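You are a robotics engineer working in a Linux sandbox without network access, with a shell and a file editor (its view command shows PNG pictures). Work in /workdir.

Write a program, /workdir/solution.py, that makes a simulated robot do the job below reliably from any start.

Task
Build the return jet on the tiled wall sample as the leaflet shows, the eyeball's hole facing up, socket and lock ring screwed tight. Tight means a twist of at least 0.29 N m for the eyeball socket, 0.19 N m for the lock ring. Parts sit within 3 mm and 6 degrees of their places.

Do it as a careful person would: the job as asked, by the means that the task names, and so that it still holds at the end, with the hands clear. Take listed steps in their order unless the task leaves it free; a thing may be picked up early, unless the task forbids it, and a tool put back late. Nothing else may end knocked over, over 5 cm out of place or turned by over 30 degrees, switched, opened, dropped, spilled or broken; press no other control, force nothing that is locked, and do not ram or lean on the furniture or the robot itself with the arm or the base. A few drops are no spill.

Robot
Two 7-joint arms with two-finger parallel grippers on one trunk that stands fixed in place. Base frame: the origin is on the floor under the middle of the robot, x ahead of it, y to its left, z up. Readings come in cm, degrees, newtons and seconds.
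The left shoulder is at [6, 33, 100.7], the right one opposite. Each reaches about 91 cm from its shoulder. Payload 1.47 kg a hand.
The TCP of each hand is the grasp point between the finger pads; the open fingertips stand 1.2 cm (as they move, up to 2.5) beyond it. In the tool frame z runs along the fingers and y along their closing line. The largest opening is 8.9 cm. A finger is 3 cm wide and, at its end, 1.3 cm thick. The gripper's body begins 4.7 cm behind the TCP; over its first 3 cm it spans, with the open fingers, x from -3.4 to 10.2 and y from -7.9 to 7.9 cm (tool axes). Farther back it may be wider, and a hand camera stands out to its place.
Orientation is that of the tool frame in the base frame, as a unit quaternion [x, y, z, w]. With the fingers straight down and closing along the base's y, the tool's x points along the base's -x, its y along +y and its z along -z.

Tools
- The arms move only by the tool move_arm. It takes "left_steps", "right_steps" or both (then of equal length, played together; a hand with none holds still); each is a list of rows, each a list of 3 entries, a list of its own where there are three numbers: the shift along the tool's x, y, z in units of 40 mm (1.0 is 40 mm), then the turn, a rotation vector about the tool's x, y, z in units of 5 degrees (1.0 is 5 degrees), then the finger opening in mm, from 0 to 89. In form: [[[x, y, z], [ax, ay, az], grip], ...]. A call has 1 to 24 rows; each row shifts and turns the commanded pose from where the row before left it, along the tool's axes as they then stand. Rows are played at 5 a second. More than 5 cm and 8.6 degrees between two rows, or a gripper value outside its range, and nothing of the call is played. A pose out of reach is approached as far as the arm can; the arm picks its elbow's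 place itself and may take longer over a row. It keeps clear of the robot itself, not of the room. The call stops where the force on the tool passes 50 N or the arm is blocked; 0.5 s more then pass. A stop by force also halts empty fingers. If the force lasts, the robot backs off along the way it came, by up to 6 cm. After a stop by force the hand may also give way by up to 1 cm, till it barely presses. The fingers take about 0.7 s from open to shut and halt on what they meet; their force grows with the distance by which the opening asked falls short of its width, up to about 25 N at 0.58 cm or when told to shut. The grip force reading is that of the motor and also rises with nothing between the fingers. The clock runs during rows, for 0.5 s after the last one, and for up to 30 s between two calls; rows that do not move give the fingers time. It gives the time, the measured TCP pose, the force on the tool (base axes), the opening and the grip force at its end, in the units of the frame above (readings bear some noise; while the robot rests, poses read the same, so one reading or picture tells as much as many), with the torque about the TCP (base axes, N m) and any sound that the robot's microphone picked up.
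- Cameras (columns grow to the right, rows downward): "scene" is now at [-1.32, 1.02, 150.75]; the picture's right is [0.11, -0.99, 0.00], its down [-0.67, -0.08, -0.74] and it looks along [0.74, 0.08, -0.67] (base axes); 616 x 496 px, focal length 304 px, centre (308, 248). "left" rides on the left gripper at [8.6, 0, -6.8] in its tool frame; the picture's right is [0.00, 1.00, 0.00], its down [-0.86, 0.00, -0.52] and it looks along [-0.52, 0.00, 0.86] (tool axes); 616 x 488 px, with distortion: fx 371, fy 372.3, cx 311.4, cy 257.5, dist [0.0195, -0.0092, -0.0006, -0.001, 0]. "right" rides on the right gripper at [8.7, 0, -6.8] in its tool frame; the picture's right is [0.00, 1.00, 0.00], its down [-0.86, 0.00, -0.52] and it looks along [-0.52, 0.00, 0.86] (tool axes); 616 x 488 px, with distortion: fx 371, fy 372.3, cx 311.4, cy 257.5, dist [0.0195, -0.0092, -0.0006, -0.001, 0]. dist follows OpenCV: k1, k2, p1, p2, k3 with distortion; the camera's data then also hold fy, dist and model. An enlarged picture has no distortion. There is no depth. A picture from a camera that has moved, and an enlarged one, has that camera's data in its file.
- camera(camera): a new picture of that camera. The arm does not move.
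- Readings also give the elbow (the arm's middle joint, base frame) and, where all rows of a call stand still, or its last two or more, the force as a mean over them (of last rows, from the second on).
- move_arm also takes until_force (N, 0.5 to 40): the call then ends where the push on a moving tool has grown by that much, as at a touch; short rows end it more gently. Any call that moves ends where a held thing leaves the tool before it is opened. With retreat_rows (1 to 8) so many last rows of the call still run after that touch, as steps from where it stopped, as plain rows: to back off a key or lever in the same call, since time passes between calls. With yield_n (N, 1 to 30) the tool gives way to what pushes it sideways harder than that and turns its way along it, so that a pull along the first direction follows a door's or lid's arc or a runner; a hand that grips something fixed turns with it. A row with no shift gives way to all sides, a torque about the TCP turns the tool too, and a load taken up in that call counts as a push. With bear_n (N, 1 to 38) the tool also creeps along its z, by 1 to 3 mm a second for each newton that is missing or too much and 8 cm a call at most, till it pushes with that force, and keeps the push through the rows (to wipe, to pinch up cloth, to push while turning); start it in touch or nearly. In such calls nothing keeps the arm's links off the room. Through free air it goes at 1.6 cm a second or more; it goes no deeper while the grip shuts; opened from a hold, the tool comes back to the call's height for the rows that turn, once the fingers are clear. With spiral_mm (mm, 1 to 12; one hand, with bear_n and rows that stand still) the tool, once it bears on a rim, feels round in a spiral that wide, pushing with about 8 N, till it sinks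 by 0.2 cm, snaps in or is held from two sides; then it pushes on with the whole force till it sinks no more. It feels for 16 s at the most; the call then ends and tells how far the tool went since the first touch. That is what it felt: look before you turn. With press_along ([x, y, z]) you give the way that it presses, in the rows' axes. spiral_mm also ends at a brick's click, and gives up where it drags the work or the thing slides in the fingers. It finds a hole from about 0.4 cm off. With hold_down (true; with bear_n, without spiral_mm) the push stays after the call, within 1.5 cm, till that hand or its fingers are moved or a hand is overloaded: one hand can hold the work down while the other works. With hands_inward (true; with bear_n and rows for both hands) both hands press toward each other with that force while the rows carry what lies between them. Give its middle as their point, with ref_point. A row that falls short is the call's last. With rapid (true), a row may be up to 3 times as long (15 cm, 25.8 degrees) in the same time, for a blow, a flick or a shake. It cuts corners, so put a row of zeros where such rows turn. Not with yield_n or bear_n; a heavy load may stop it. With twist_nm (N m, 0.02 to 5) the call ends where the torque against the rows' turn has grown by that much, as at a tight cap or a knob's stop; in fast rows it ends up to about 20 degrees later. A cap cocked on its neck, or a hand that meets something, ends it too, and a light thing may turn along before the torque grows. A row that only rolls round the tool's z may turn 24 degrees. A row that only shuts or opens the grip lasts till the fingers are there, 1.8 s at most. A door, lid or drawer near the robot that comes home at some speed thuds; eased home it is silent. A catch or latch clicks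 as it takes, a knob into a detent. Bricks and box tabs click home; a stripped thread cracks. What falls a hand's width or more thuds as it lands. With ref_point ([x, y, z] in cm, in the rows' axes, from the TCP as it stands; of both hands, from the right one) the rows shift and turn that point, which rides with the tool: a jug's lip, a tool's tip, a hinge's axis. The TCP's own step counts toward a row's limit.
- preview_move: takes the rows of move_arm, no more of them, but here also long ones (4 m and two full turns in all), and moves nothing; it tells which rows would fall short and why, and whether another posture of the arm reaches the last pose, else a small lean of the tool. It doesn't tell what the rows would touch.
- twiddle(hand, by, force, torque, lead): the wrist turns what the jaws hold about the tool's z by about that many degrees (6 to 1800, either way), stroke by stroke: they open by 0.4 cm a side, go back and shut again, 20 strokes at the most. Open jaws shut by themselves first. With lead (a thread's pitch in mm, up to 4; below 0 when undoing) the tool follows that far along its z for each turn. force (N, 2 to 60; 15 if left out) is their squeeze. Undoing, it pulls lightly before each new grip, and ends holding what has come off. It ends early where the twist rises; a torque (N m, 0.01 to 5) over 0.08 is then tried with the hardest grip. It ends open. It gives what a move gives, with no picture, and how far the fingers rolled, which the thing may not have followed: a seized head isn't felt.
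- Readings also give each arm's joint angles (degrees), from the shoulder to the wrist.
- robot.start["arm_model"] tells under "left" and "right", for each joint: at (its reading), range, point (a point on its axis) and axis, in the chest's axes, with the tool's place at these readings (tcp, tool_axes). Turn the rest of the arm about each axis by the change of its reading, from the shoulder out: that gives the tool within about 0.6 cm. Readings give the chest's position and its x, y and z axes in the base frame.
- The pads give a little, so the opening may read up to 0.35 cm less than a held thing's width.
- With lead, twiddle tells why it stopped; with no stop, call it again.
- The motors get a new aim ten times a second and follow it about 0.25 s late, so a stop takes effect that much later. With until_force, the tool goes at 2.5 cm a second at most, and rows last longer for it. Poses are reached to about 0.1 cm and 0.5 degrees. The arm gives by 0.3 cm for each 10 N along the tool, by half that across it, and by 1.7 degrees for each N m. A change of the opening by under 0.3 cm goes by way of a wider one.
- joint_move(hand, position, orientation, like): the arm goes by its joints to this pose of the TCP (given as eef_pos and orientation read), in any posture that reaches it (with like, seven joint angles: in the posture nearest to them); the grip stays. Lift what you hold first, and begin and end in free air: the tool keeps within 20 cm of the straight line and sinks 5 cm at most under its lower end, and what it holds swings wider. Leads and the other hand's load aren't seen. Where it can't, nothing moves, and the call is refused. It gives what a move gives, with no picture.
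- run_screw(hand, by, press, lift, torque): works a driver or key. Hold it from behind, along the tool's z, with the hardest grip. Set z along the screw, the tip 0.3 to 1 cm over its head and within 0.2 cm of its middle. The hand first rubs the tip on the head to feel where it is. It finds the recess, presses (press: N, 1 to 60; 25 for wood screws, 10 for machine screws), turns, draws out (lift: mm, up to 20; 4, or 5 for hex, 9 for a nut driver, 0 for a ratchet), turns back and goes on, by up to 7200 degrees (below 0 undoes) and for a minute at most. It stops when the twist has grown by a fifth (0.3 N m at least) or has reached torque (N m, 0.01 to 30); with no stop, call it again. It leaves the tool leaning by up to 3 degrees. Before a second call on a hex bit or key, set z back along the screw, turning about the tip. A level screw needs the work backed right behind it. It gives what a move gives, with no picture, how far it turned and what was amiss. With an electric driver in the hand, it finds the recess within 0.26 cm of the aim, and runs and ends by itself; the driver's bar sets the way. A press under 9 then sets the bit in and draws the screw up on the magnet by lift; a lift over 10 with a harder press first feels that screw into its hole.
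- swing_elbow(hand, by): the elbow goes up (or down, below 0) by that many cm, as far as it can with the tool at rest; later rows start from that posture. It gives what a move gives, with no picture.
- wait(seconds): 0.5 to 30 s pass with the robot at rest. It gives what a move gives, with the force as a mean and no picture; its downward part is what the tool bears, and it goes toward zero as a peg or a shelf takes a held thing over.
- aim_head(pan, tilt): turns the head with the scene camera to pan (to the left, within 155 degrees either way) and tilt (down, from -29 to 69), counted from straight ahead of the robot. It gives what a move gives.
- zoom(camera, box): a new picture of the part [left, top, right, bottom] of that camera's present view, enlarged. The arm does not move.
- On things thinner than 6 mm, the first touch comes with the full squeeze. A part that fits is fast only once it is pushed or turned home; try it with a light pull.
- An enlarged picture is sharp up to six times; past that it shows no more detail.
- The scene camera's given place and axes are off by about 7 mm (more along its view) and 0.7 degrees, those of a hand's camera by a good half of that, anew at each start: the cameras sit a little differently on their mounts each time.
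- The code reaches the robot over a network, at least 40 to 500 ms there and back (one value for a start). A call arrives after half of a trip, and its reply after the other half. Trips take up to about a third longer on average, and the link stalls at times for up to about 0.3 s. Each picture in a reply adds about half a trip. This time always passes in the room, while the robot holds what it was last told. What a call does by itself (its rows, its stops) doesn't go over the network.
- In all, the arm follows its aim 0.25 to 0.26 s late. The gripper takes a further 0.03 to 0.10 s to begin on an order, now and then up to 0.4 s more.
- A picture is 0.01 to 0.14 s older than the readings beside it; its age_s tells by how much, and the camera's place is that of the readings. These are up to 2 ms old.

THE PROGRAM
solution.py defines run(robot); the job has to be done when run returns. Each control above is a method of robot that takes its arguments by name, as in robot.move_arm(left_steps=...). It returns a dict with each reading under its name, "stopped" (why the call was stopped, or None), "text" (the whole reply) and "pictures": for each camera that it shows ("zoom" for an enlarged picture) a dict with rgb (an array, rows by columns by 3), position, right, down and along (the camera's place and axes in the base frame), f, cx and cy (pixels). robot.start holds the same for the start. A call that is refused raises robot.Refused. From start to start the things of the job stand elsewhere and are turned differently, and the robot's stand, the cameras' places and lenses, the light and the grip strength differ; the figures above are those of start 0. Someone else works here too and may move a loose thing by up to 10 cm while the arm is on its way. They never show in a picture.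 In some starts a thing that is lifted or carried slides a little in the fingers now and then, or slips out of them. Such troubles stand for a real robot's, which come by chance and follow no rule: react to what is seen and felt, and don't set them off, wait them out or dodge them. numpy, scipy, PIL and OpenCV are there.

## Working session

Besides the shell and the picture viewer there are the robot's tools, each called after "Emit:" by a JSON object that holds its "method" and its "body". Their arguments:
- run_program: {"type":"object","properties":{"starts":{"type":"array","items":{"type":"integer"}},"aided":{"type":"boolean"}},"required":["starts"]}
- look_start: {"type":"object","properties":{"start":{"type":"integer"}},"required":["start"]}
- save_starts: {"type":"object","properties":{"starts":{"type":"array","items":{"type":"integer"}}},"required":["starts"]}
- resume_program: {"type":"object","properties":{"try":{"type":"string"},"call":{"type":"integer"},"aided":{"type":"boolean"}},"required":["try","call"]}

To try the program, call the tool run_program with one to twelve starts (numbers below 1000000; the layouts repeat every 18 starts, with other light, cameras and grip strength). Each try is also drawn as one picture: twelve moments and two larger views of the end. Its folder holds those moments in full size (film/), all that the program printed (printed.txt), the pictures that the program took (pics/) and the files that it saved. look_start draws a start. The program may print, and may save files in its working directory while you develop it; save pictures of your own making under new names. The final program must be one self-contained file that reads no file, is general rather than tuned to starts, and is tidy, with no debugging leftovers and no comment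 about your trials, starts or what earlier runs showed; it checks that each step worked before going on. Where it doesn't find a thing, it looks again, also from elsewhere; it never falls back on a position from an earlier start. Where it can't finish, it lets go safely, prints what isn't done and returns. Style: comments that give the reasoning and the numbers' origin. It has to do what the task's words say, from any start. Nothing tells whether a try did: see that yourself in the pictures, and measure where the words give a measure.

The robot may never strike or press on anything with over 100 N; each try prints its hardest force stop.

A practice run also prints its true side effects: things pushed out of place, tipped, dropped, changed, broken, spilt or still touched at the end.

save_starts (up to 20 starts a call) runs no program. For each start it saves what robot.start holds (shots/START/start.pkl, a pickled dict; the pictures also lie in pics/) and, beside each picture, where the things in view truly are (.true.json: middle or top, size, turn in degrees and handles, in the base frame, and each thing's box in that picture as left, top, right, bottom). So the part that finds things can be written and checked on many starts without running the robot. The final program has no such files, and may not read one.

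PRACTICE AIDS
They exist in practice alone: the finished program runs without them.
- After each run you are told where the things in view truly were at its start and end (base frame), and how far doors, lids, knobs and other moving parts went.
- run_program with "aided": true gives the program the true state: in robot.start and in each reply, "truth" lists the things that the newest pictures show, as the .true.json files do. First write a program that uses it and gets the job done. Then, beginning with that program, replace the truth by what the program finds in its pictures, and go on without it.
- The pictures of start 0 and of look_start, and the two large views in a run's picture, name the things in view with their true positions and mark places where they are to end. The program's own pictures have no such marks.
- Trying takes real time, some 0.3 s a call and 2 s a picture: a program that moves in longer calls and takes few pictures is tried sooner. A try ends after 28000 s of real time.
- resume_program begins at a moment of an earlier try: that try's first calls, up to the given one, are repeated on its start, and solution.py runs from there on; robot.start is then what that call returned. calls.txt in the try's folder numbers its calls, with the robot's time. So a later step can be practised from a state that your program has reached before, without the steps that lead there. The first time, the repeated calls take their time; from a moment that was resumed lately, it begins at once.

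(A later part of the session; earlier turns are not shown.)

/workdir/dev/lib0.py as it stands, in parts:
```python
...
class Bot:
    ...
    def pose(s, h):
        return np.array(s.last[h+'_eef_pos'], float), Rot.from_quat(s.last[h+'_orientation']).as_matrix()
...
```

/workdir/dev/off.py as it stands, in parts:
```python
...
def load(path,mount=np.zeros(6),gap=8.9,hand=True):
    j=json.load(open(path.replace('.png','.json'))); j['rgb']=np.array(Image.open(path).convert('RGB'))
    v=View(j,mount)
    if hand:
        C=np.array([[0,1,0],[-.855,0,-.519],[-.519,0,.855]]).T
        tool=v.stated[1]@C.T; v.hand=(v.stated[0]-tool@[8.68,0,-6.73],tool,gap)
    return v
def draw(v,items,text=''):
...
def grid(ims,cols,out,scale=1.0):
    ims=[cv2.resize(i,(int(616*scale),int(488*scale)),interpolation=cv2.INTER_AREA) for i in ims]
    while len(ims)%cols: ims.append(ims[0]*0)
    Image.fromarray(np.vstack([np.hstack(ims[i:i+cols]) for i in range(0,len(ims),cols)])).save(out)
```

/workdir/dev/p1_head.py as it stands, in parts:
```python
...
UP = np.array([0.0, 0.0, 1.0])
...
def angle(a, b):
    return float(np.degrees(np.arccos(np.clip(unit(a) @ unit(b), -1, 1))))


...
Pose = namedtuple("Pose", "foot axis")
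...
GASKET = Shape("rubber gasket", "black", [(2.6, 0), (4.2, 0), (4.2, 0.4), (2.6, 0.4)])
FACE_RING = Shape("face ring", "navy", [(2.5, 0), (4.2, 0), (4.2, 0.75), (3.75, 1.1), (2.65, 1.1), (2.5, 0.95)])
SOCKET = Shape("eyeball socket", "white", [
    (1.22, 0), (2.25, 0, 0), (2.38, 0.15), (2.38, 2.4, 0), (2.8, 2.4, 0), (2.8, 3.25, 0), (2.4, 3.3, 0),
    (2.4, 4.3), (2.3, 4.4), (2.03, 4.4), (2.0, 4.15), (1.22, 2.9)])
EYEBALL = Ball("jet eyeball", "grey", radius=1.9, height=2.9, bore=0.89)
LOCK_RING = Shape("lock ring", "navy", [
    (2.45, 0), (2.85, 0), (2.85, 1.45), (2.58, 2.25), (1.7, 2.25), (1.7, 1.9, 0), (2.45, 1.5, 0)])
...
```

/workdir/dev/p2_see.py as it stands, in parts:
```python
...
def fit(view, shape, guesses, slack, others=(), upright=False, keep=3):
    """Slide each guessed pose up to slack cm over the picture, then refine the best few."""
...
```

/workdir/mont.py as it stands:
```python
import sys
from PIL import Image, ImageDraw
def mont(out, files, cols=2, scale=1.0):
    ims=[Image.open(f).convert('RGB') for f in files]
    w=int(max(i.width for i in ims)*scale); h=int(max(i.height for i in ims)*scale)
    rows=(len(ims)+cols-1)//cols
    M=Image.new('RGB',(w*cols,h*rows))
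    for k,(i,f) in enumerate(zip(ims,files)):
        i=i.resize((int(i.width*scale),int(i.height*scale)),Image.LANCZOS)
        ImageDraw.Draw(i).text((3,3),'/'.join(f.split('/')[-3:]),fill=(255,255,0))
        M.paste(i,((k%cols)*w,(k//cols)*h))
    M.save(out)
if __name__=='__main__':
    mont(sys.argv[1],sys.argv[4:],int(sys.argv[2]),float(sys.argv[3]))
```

View /workdir/tmp/a.png

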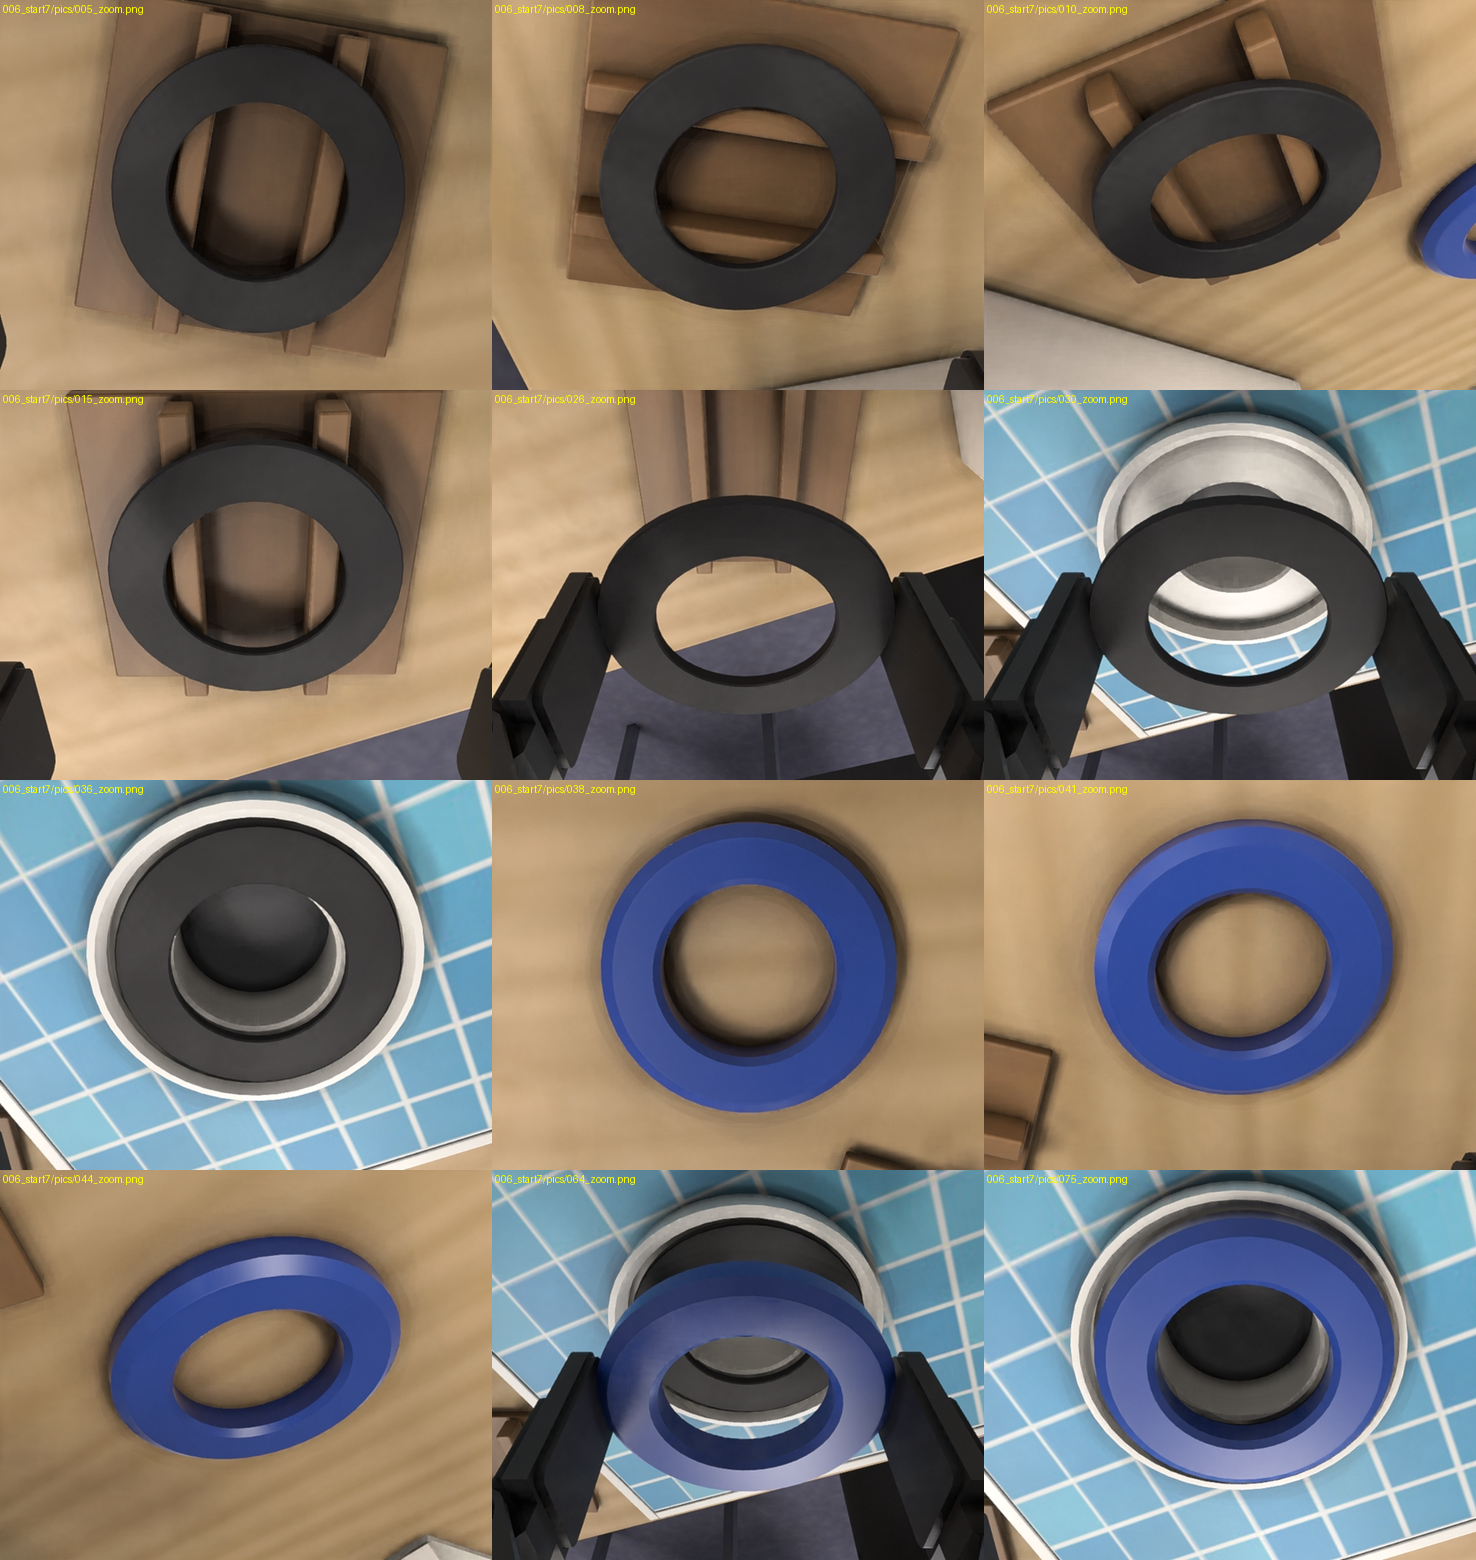

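View /workdir/tmp/b.png

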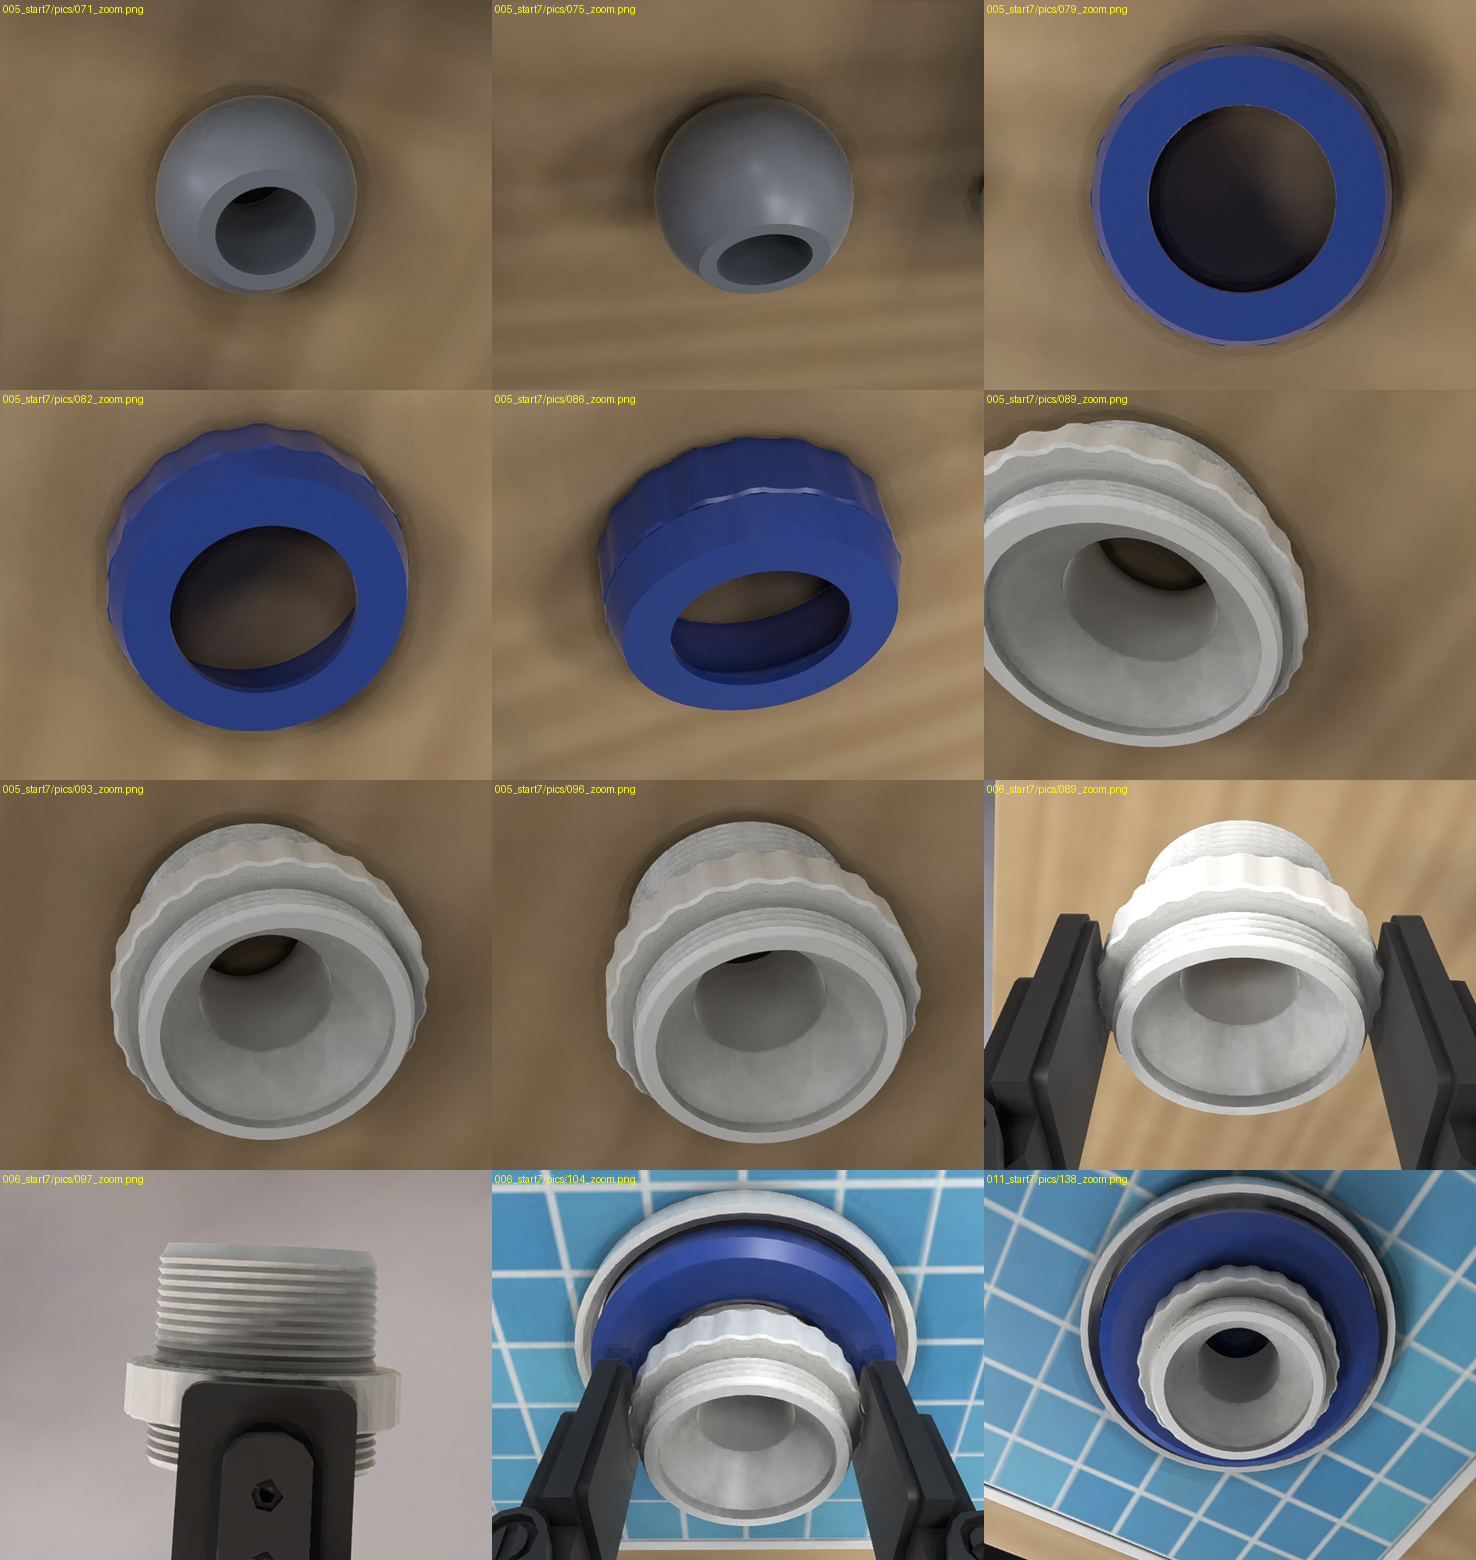

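View /workdir/tmp/c.png

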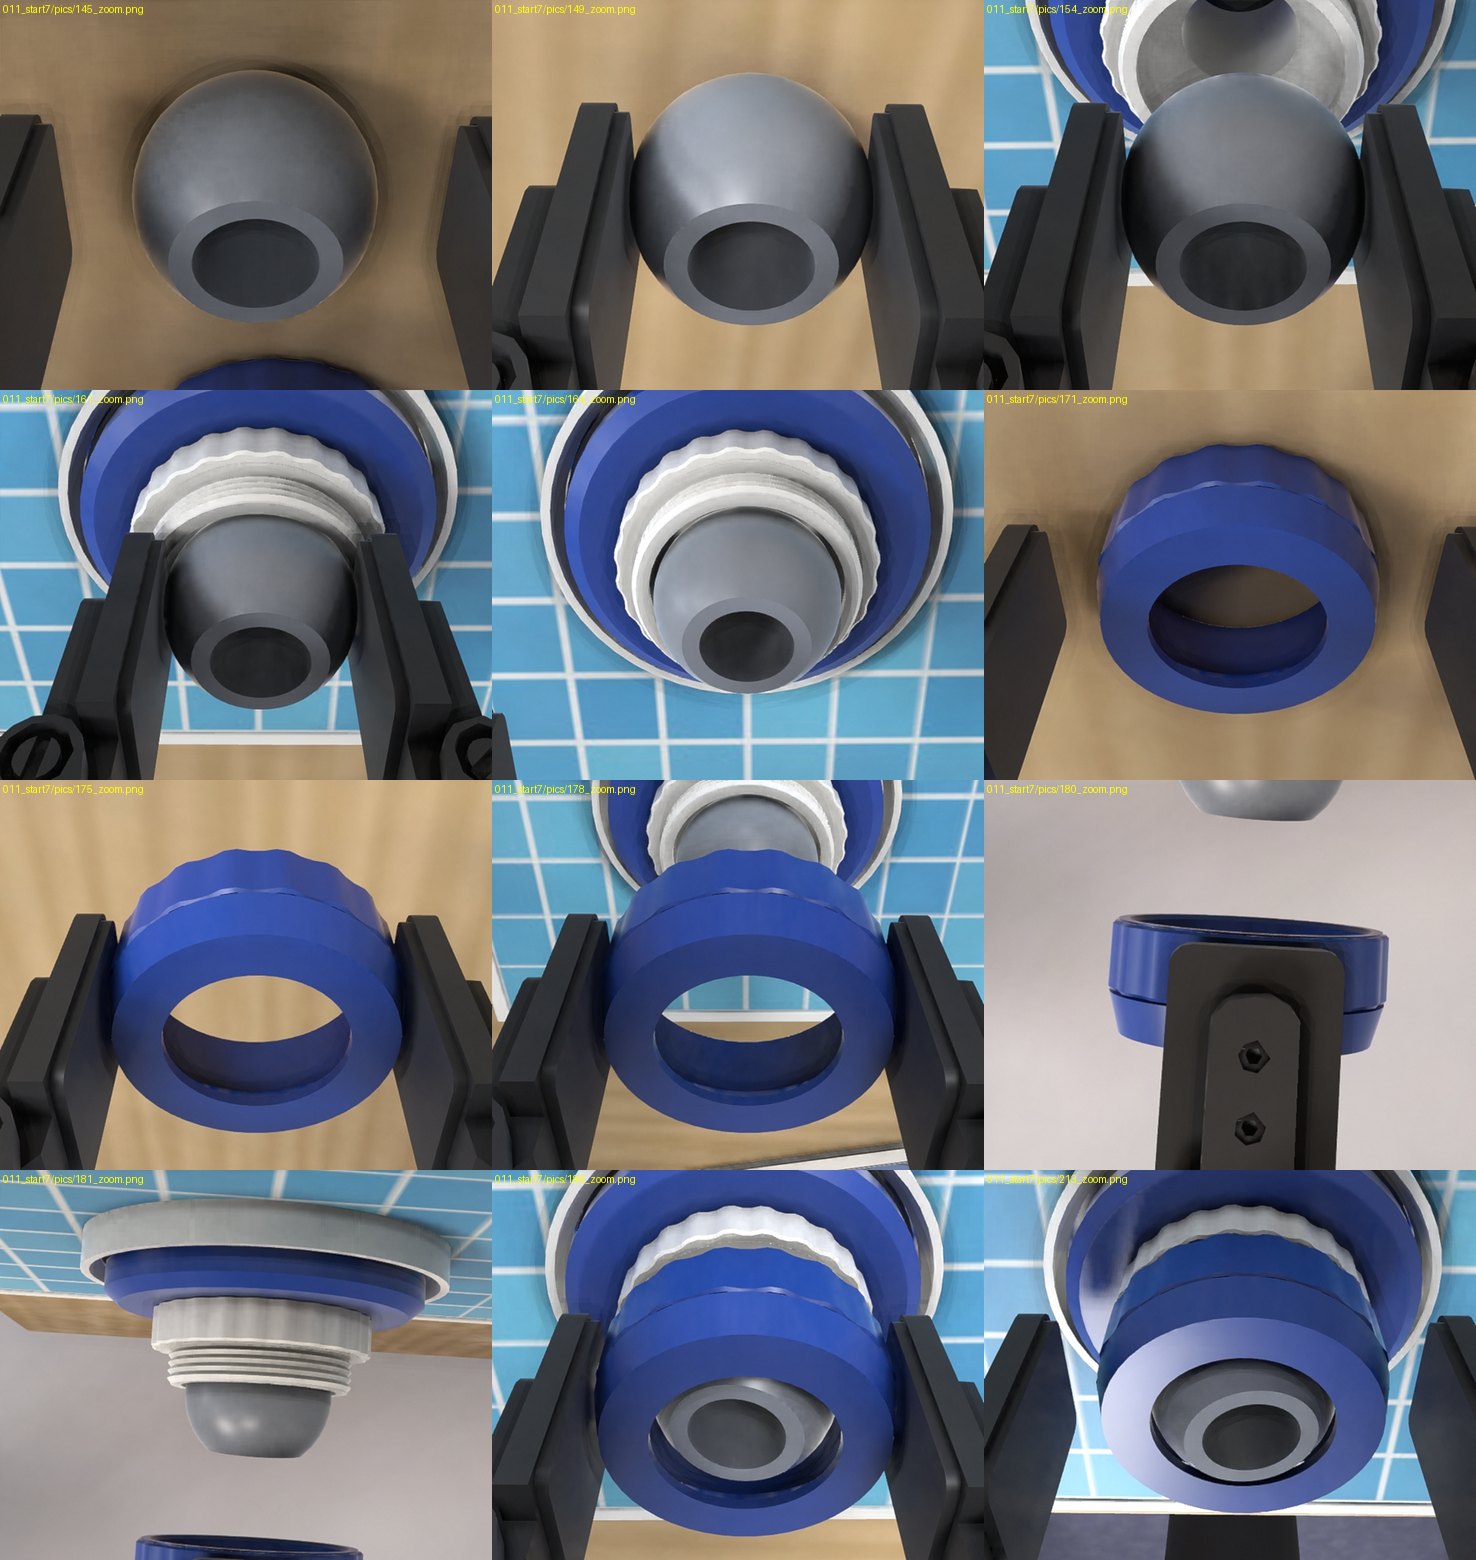

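```bash
cd /workdir/dev && cat > g4.py <<'EOF'
from off import *
M=pickle.load(open('m7.pkl','rb')); print(M)
P='../runs/006_start7/pics/%03d_zoom.png'; Q='../runs/005_start7/pics/%03d_zoom.png'; R='../runs/011_start7/pics/%03d_zoom.png'
sets=[(GASKET,[58.6,20.0,75.7],'left',[P%k for k in (5,8,10,15)]),
(FACE_RING,[71.1,24.8,74],'left',[P%k for k in (38,41,44,50)]),
(SOCKET,[57.8,-22.1,74],'right',[Q%k for k in (89,93,96)]+[P%80]),
(EYEBALL,[73,-15.7,74],'right',[Q%k for k in (71,75)]+[R%145]),
(LOCK_RING,[74.2,-24.5,74],'right',[Q%k for k in (79,82,86)]+[R%171])]
ims=[]
for shape,foot,h,ps in sets:
    for p in ps:
        v=load(p,M[h]); g=Pose(np.array(foot,float),UP)
        f=fit(v,shape,[g],1.0,upright=True); f5=fit(v,shape,[g],1.0)
        print(shape.name,p[-12:],f.pose.foot-foot,'%.2f'%f.match,'|',f5.pose.foot-foot,'%.1f'%angle(f5.pose.axis,UP),'%.2f'%f5.match)
        ims.append(draw(v,[(shape,f.pose)],'%.2f'%f.match))
grid(ims[:8],4,'../tmp/a.png',0.8); grid(ims[8:],4,'../tmp/b.png',0.8)
EOF
python g4.py
```

```text
{'right': array([-0.259,  0.193, -0.183,  0.587,  0.15 , -0.56 ]), 'left': array([-0.117,  0.158, -0.348, -0.249, -0.447,  0.229])}
rubber gasket 005_zoom.png [-0.099 -0.032  0.   ] 0.57 | [-0.111 -0.033 -0.199] 0.1 0.81
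rubber gasket 008_zoom.png [-0.075 -0.018  0.   ] 0.54 | [-0.073 -0.159 -0.182] 0.4 0.83
rubber gasket 010_zoom.png [-0.068 -0.116  0.   ] 0.59 | [ 0.072 -0.162 -0.129] 0.2 0.74
rubber gasket 015_zoom.png [-0.106 -0.046  0.   ] 0.53 | [-0.165 -0.028 -0.148] 0.6 0.66
face ring 038_zoom.png [-0.001 -0.07   0.   ] 0.60 | [-0.019 -0.077 -0.13 ] 1.4 0.56
face ring 041_zoom.png [ 0.003 -0.147  0.   ] 0.65 | [ 0.016 -0.185 -0.086] 0.4 0.66
face ring 044_zoom.png [ 0.118 -0.155  0.   ] 0.59 | [ 0.128 -0.155 -0.048] 0.9 0.59
face ring 050_zoom.png [ 0.041 -0.081  0.   ] 0.51 | [-0.019 -0.074 -0.067] 0.2 0.57
eyeball socket 089_zoom.png [ 0.067 -0.065  0.   ] 0.56 | [ 0.123 -0.245 -0.259] 1.0 0.83
eyeball socket 093_zoom.png [0.011 0.051 0.   ] 0.54 | [ 0.154 -0.138 -0.295] 1.1 0.82
eyeball socket 096_zoom.png [-0.002  0.108  0.   ] 0.49 | [ 0.218 -0.156 -0.346] 1.2 0.86
eyeball socket 080_zoom.png [0.015 0.013 0.   ] 0.60 | [ 0.098 -0.163 -0.279] 0.9 0.85
jet eyeball 071_zoom.png [-0.098  0.067  0.   ] 0.95 | [-0.054  0.03  -0.109] 0.3 0.96
jet eyeball 075_zoom.png [-0.215  0.051  0.   ] 0.91 | [-0.034  0.079 -0.111] 0.0 0.99
jet eyeball 145_zoom.png [-0.11   0.118  0.   ] 0.68 | [-0.066 -0.009 -0.14 ] 0.3 0.94
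lock ring 079_zoom.png [0.002 0.008 0.   ] 0.92 | [-0.008  0.027 -0.071] 0.6 0.94
lock ring 082_zoom.png [-0.053  0.065  0.   ] 0.77 | [-0.002  0.007 -0.093] 0.8 0.90
lock ring 086_zoom.png [-0.109  0.059  0.   ] 0.78 | [ 0.033  0.016 -0.1  ] 0.4 0.89
lock ring 171_zoom.png [-0.047  0.064  0.   ] 0.52 | [-0.043 -0.048 -0.117] 0.2 0.83
```

View /workdir/tmp/a.png

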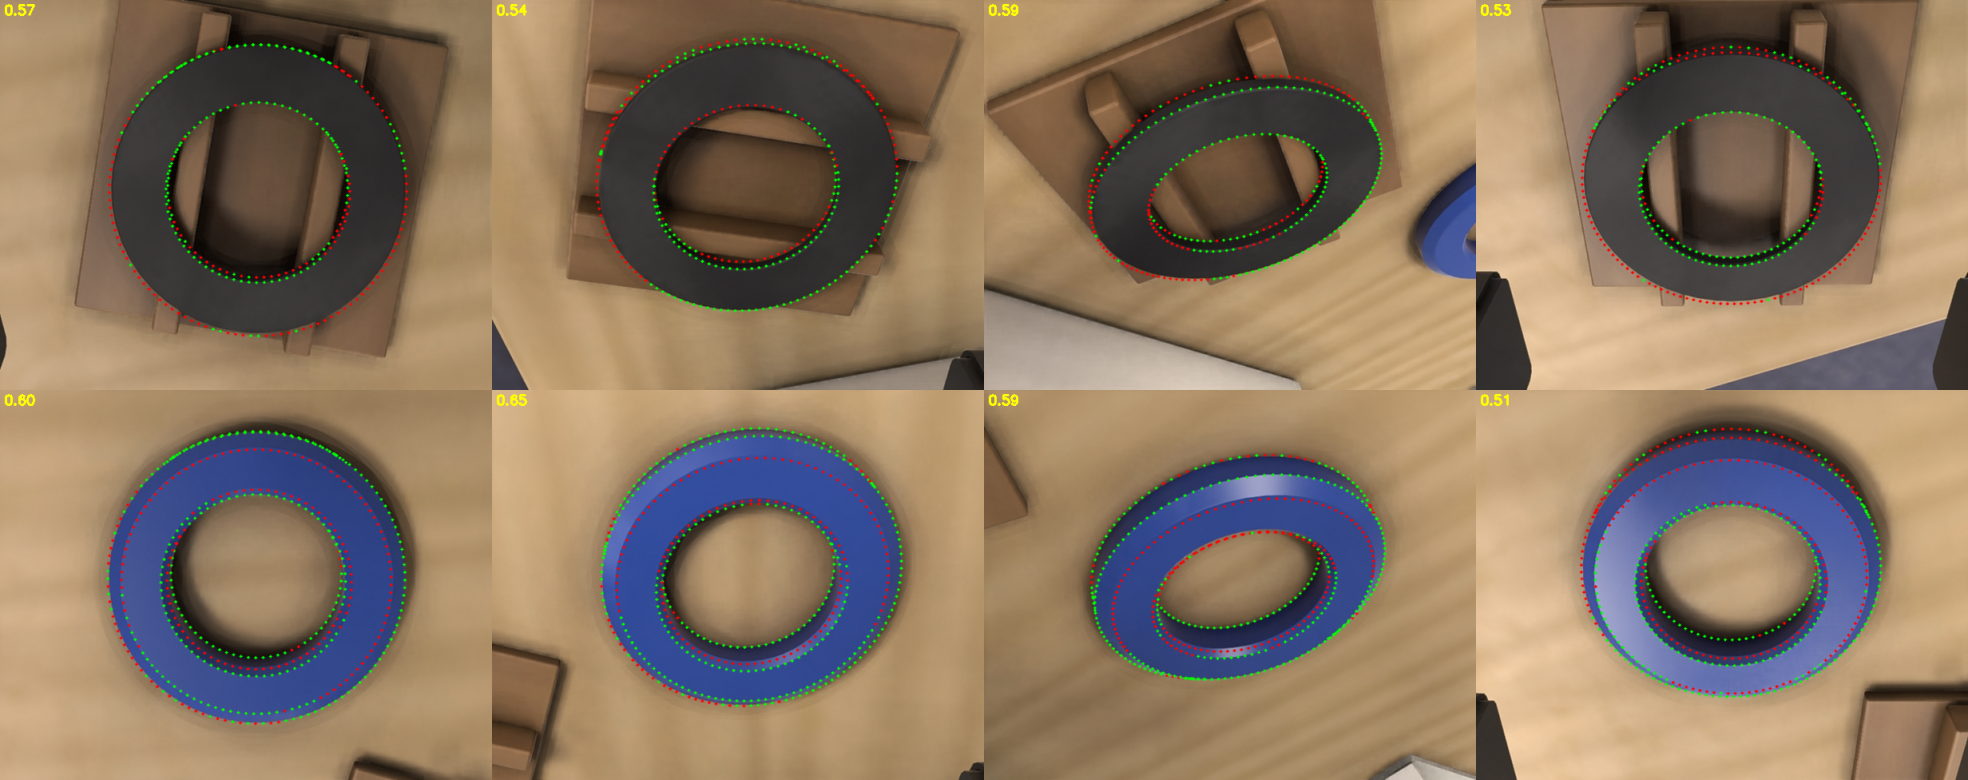

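View /workdir/tmp/b.png

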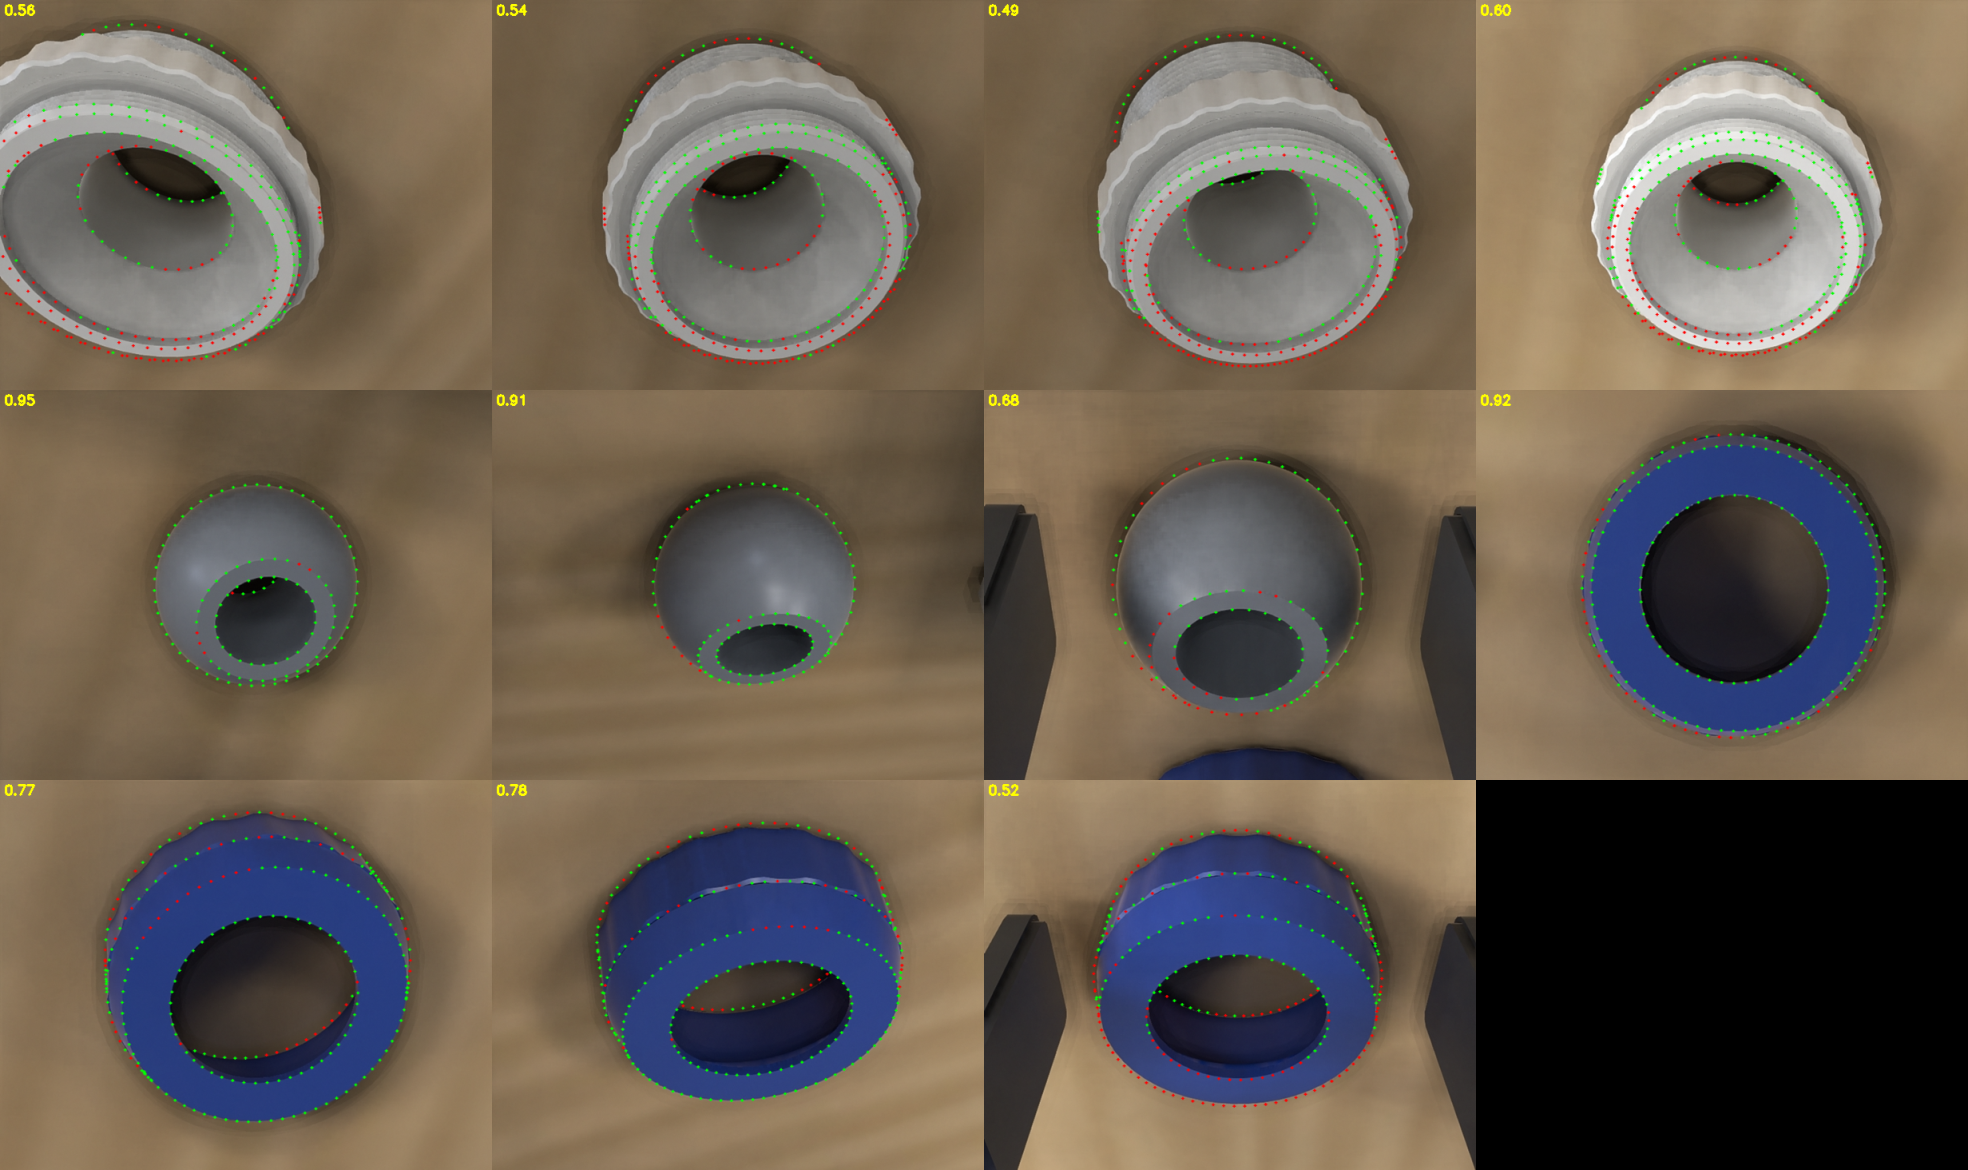

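```bash
cd /workdir && ls runs/005_start7/pics/*zoom.png | xargs -n1 basename | tr '\n' ' '; echo; ls runs/004_start0/pics/*zoom.png | xargs -n1 basename | tr '\n' ' '; python mont.py tmp/a.png 7 0.4 runs/005_start7/pics/*zoom.png; python mont.py tmp/b.png 7 0.4 runs/004_start0/pics/*zoom.png; cat runs/005_start7/pics/071_zoom.json; cat dev/e2.py
```

```text
043_zoom.png 047_zoom.png 050_zoom.png 054_zoom.png 057_zoom.png 061_zoom.png 064_zoom.png 067_zoom.png 071_zoom.png 075_zoom.png 079_zoom.png 082_zoom.png 086_zoom.png 089_zoom.png 093_zoom.png 096_zoom.png 102_zoom.png 106_zoom.png 109_zoom.png 112_zoom.png 116_zoom.png 119_zoom.png 
005_zoom.png 009_zoom.png 012_zoom.png 016_zoom.png 019_zoom.png 022_zoom.png 027_zoom.png 029_zoom.png 031_zoom.png 039_zoom.png 042_zoom.png 045_zoom.png 050_zoom.png {"position": [67.88, -8.09, 92.62], "right": [0.9669, 0.2551, 0.003], "down": [0.2163, -0.8261, 0.5203], "along": [0.1353, -0.5023, -0.854], "f": 1271.6, "cx": 114.2, "cy": 349.2, "age_s": 0.111}def run(robot):
    b=Bot(robot); T=truth(robot.start); F=[65.5,0,79]
    h='right'
    jm(b,h,[58,-20,100],0)
    for i in range(3):
        b.last=robot.move_arm(right_steps=[[[0,0,0],[0,0,0],89]]); show(b.last,h,'still')
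    for i in range(4):
        b.last=robot.move_arm(right_steps=[[[0.05/4,0,0],[0,0,0],89]]); show(b.last,h,'0.5mm')
    # finger depth
    P=np.array([62,-37,80.])
    b.go(h,P,radial(h,P,0)); b.go(h,P,radial(h,P,0))
    for g in (89,84,57,38,0):
        b.go(h,[P[0],P[1],77.5],radial(h,P,0),grip=g)
        b.last=robot.move_arm(right_steps=[[[0,0,0],[0,0,0],g]]*4)
        b.last=robot.move_arm(right_steps=[[[0,0,0.1/4],[0,0,0],g]]*24,until_force=3); show(b.last,h,'touch %d'%g); print(extra(b.last))
        b.last=robot.wait(seconds=0.6); show(b.last,h,'wait')
    b.go(h,[P[0],P[1],90],radial(h,P,0),grip=89)
    for p,roll,tilt in [([65.5,0,88],0,0),([65.5,0,88],-80,0),([65.5,0,88],-160,0),([63,-1.5,88],-160,25),([65.5,0,88],80,0),([62,-2,90],0,25),([65.5,0,85],0,0)]:
        b.go(h,p,radial(h,p,roll,tilt)); b.zoom_at(h,None,F,6)
    for n in ['jet eyeball','lock ring','eyeball socket']:
        c=np.array(T[n]['centre'])
        for roll,tilt,back in [(0,25,4),(-90,0,3),(-165,30,8)]:
            d=np.r_[c[:2]-SH[h],0]; d/=np.linalg.norm(d)
            p=np.array([c[0],c[1],86])-d*back
            b.go(h,p,radial(h,p,roll,tilt)); b.zoom_at(h,None,c,3.7)
    p=[55,-25,100]; b.go(h,p,radial(h,p,-90))
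    h='left'
    jm(b,h,[58,20,100],0)
    for p,roll,tilt in [([65.5,0,88],0,0),([65.5,0,88],-80,0),([65.5,0,88],-160,0),([63,1.5,88],-160,25),([65.5,0,88],80,0),([62,2,90],0,25)]:
        b.go(h,p,radial(h,p,roll,tilt)); b.zoom_at(h,None,F,6)
    for n in ['rubber gasket','face ring']:
        c=np.array(T[n]['centre'])
        for roll,tilt,back in [(0,25,0),(-90,0,0),(-165,30,6)]:
            d=np.r_[c[:2]-SH[h],0]; d/=np.linalg.norm(d)
            p=np.array([c[0],c[1],84])-d*back
            b.go(h,p,radial(h,p,roll,tilt)); b.zoom_at(h,None,c,5.5)
    pickle.dump(b.log,open('log.pkl','wb'))
```

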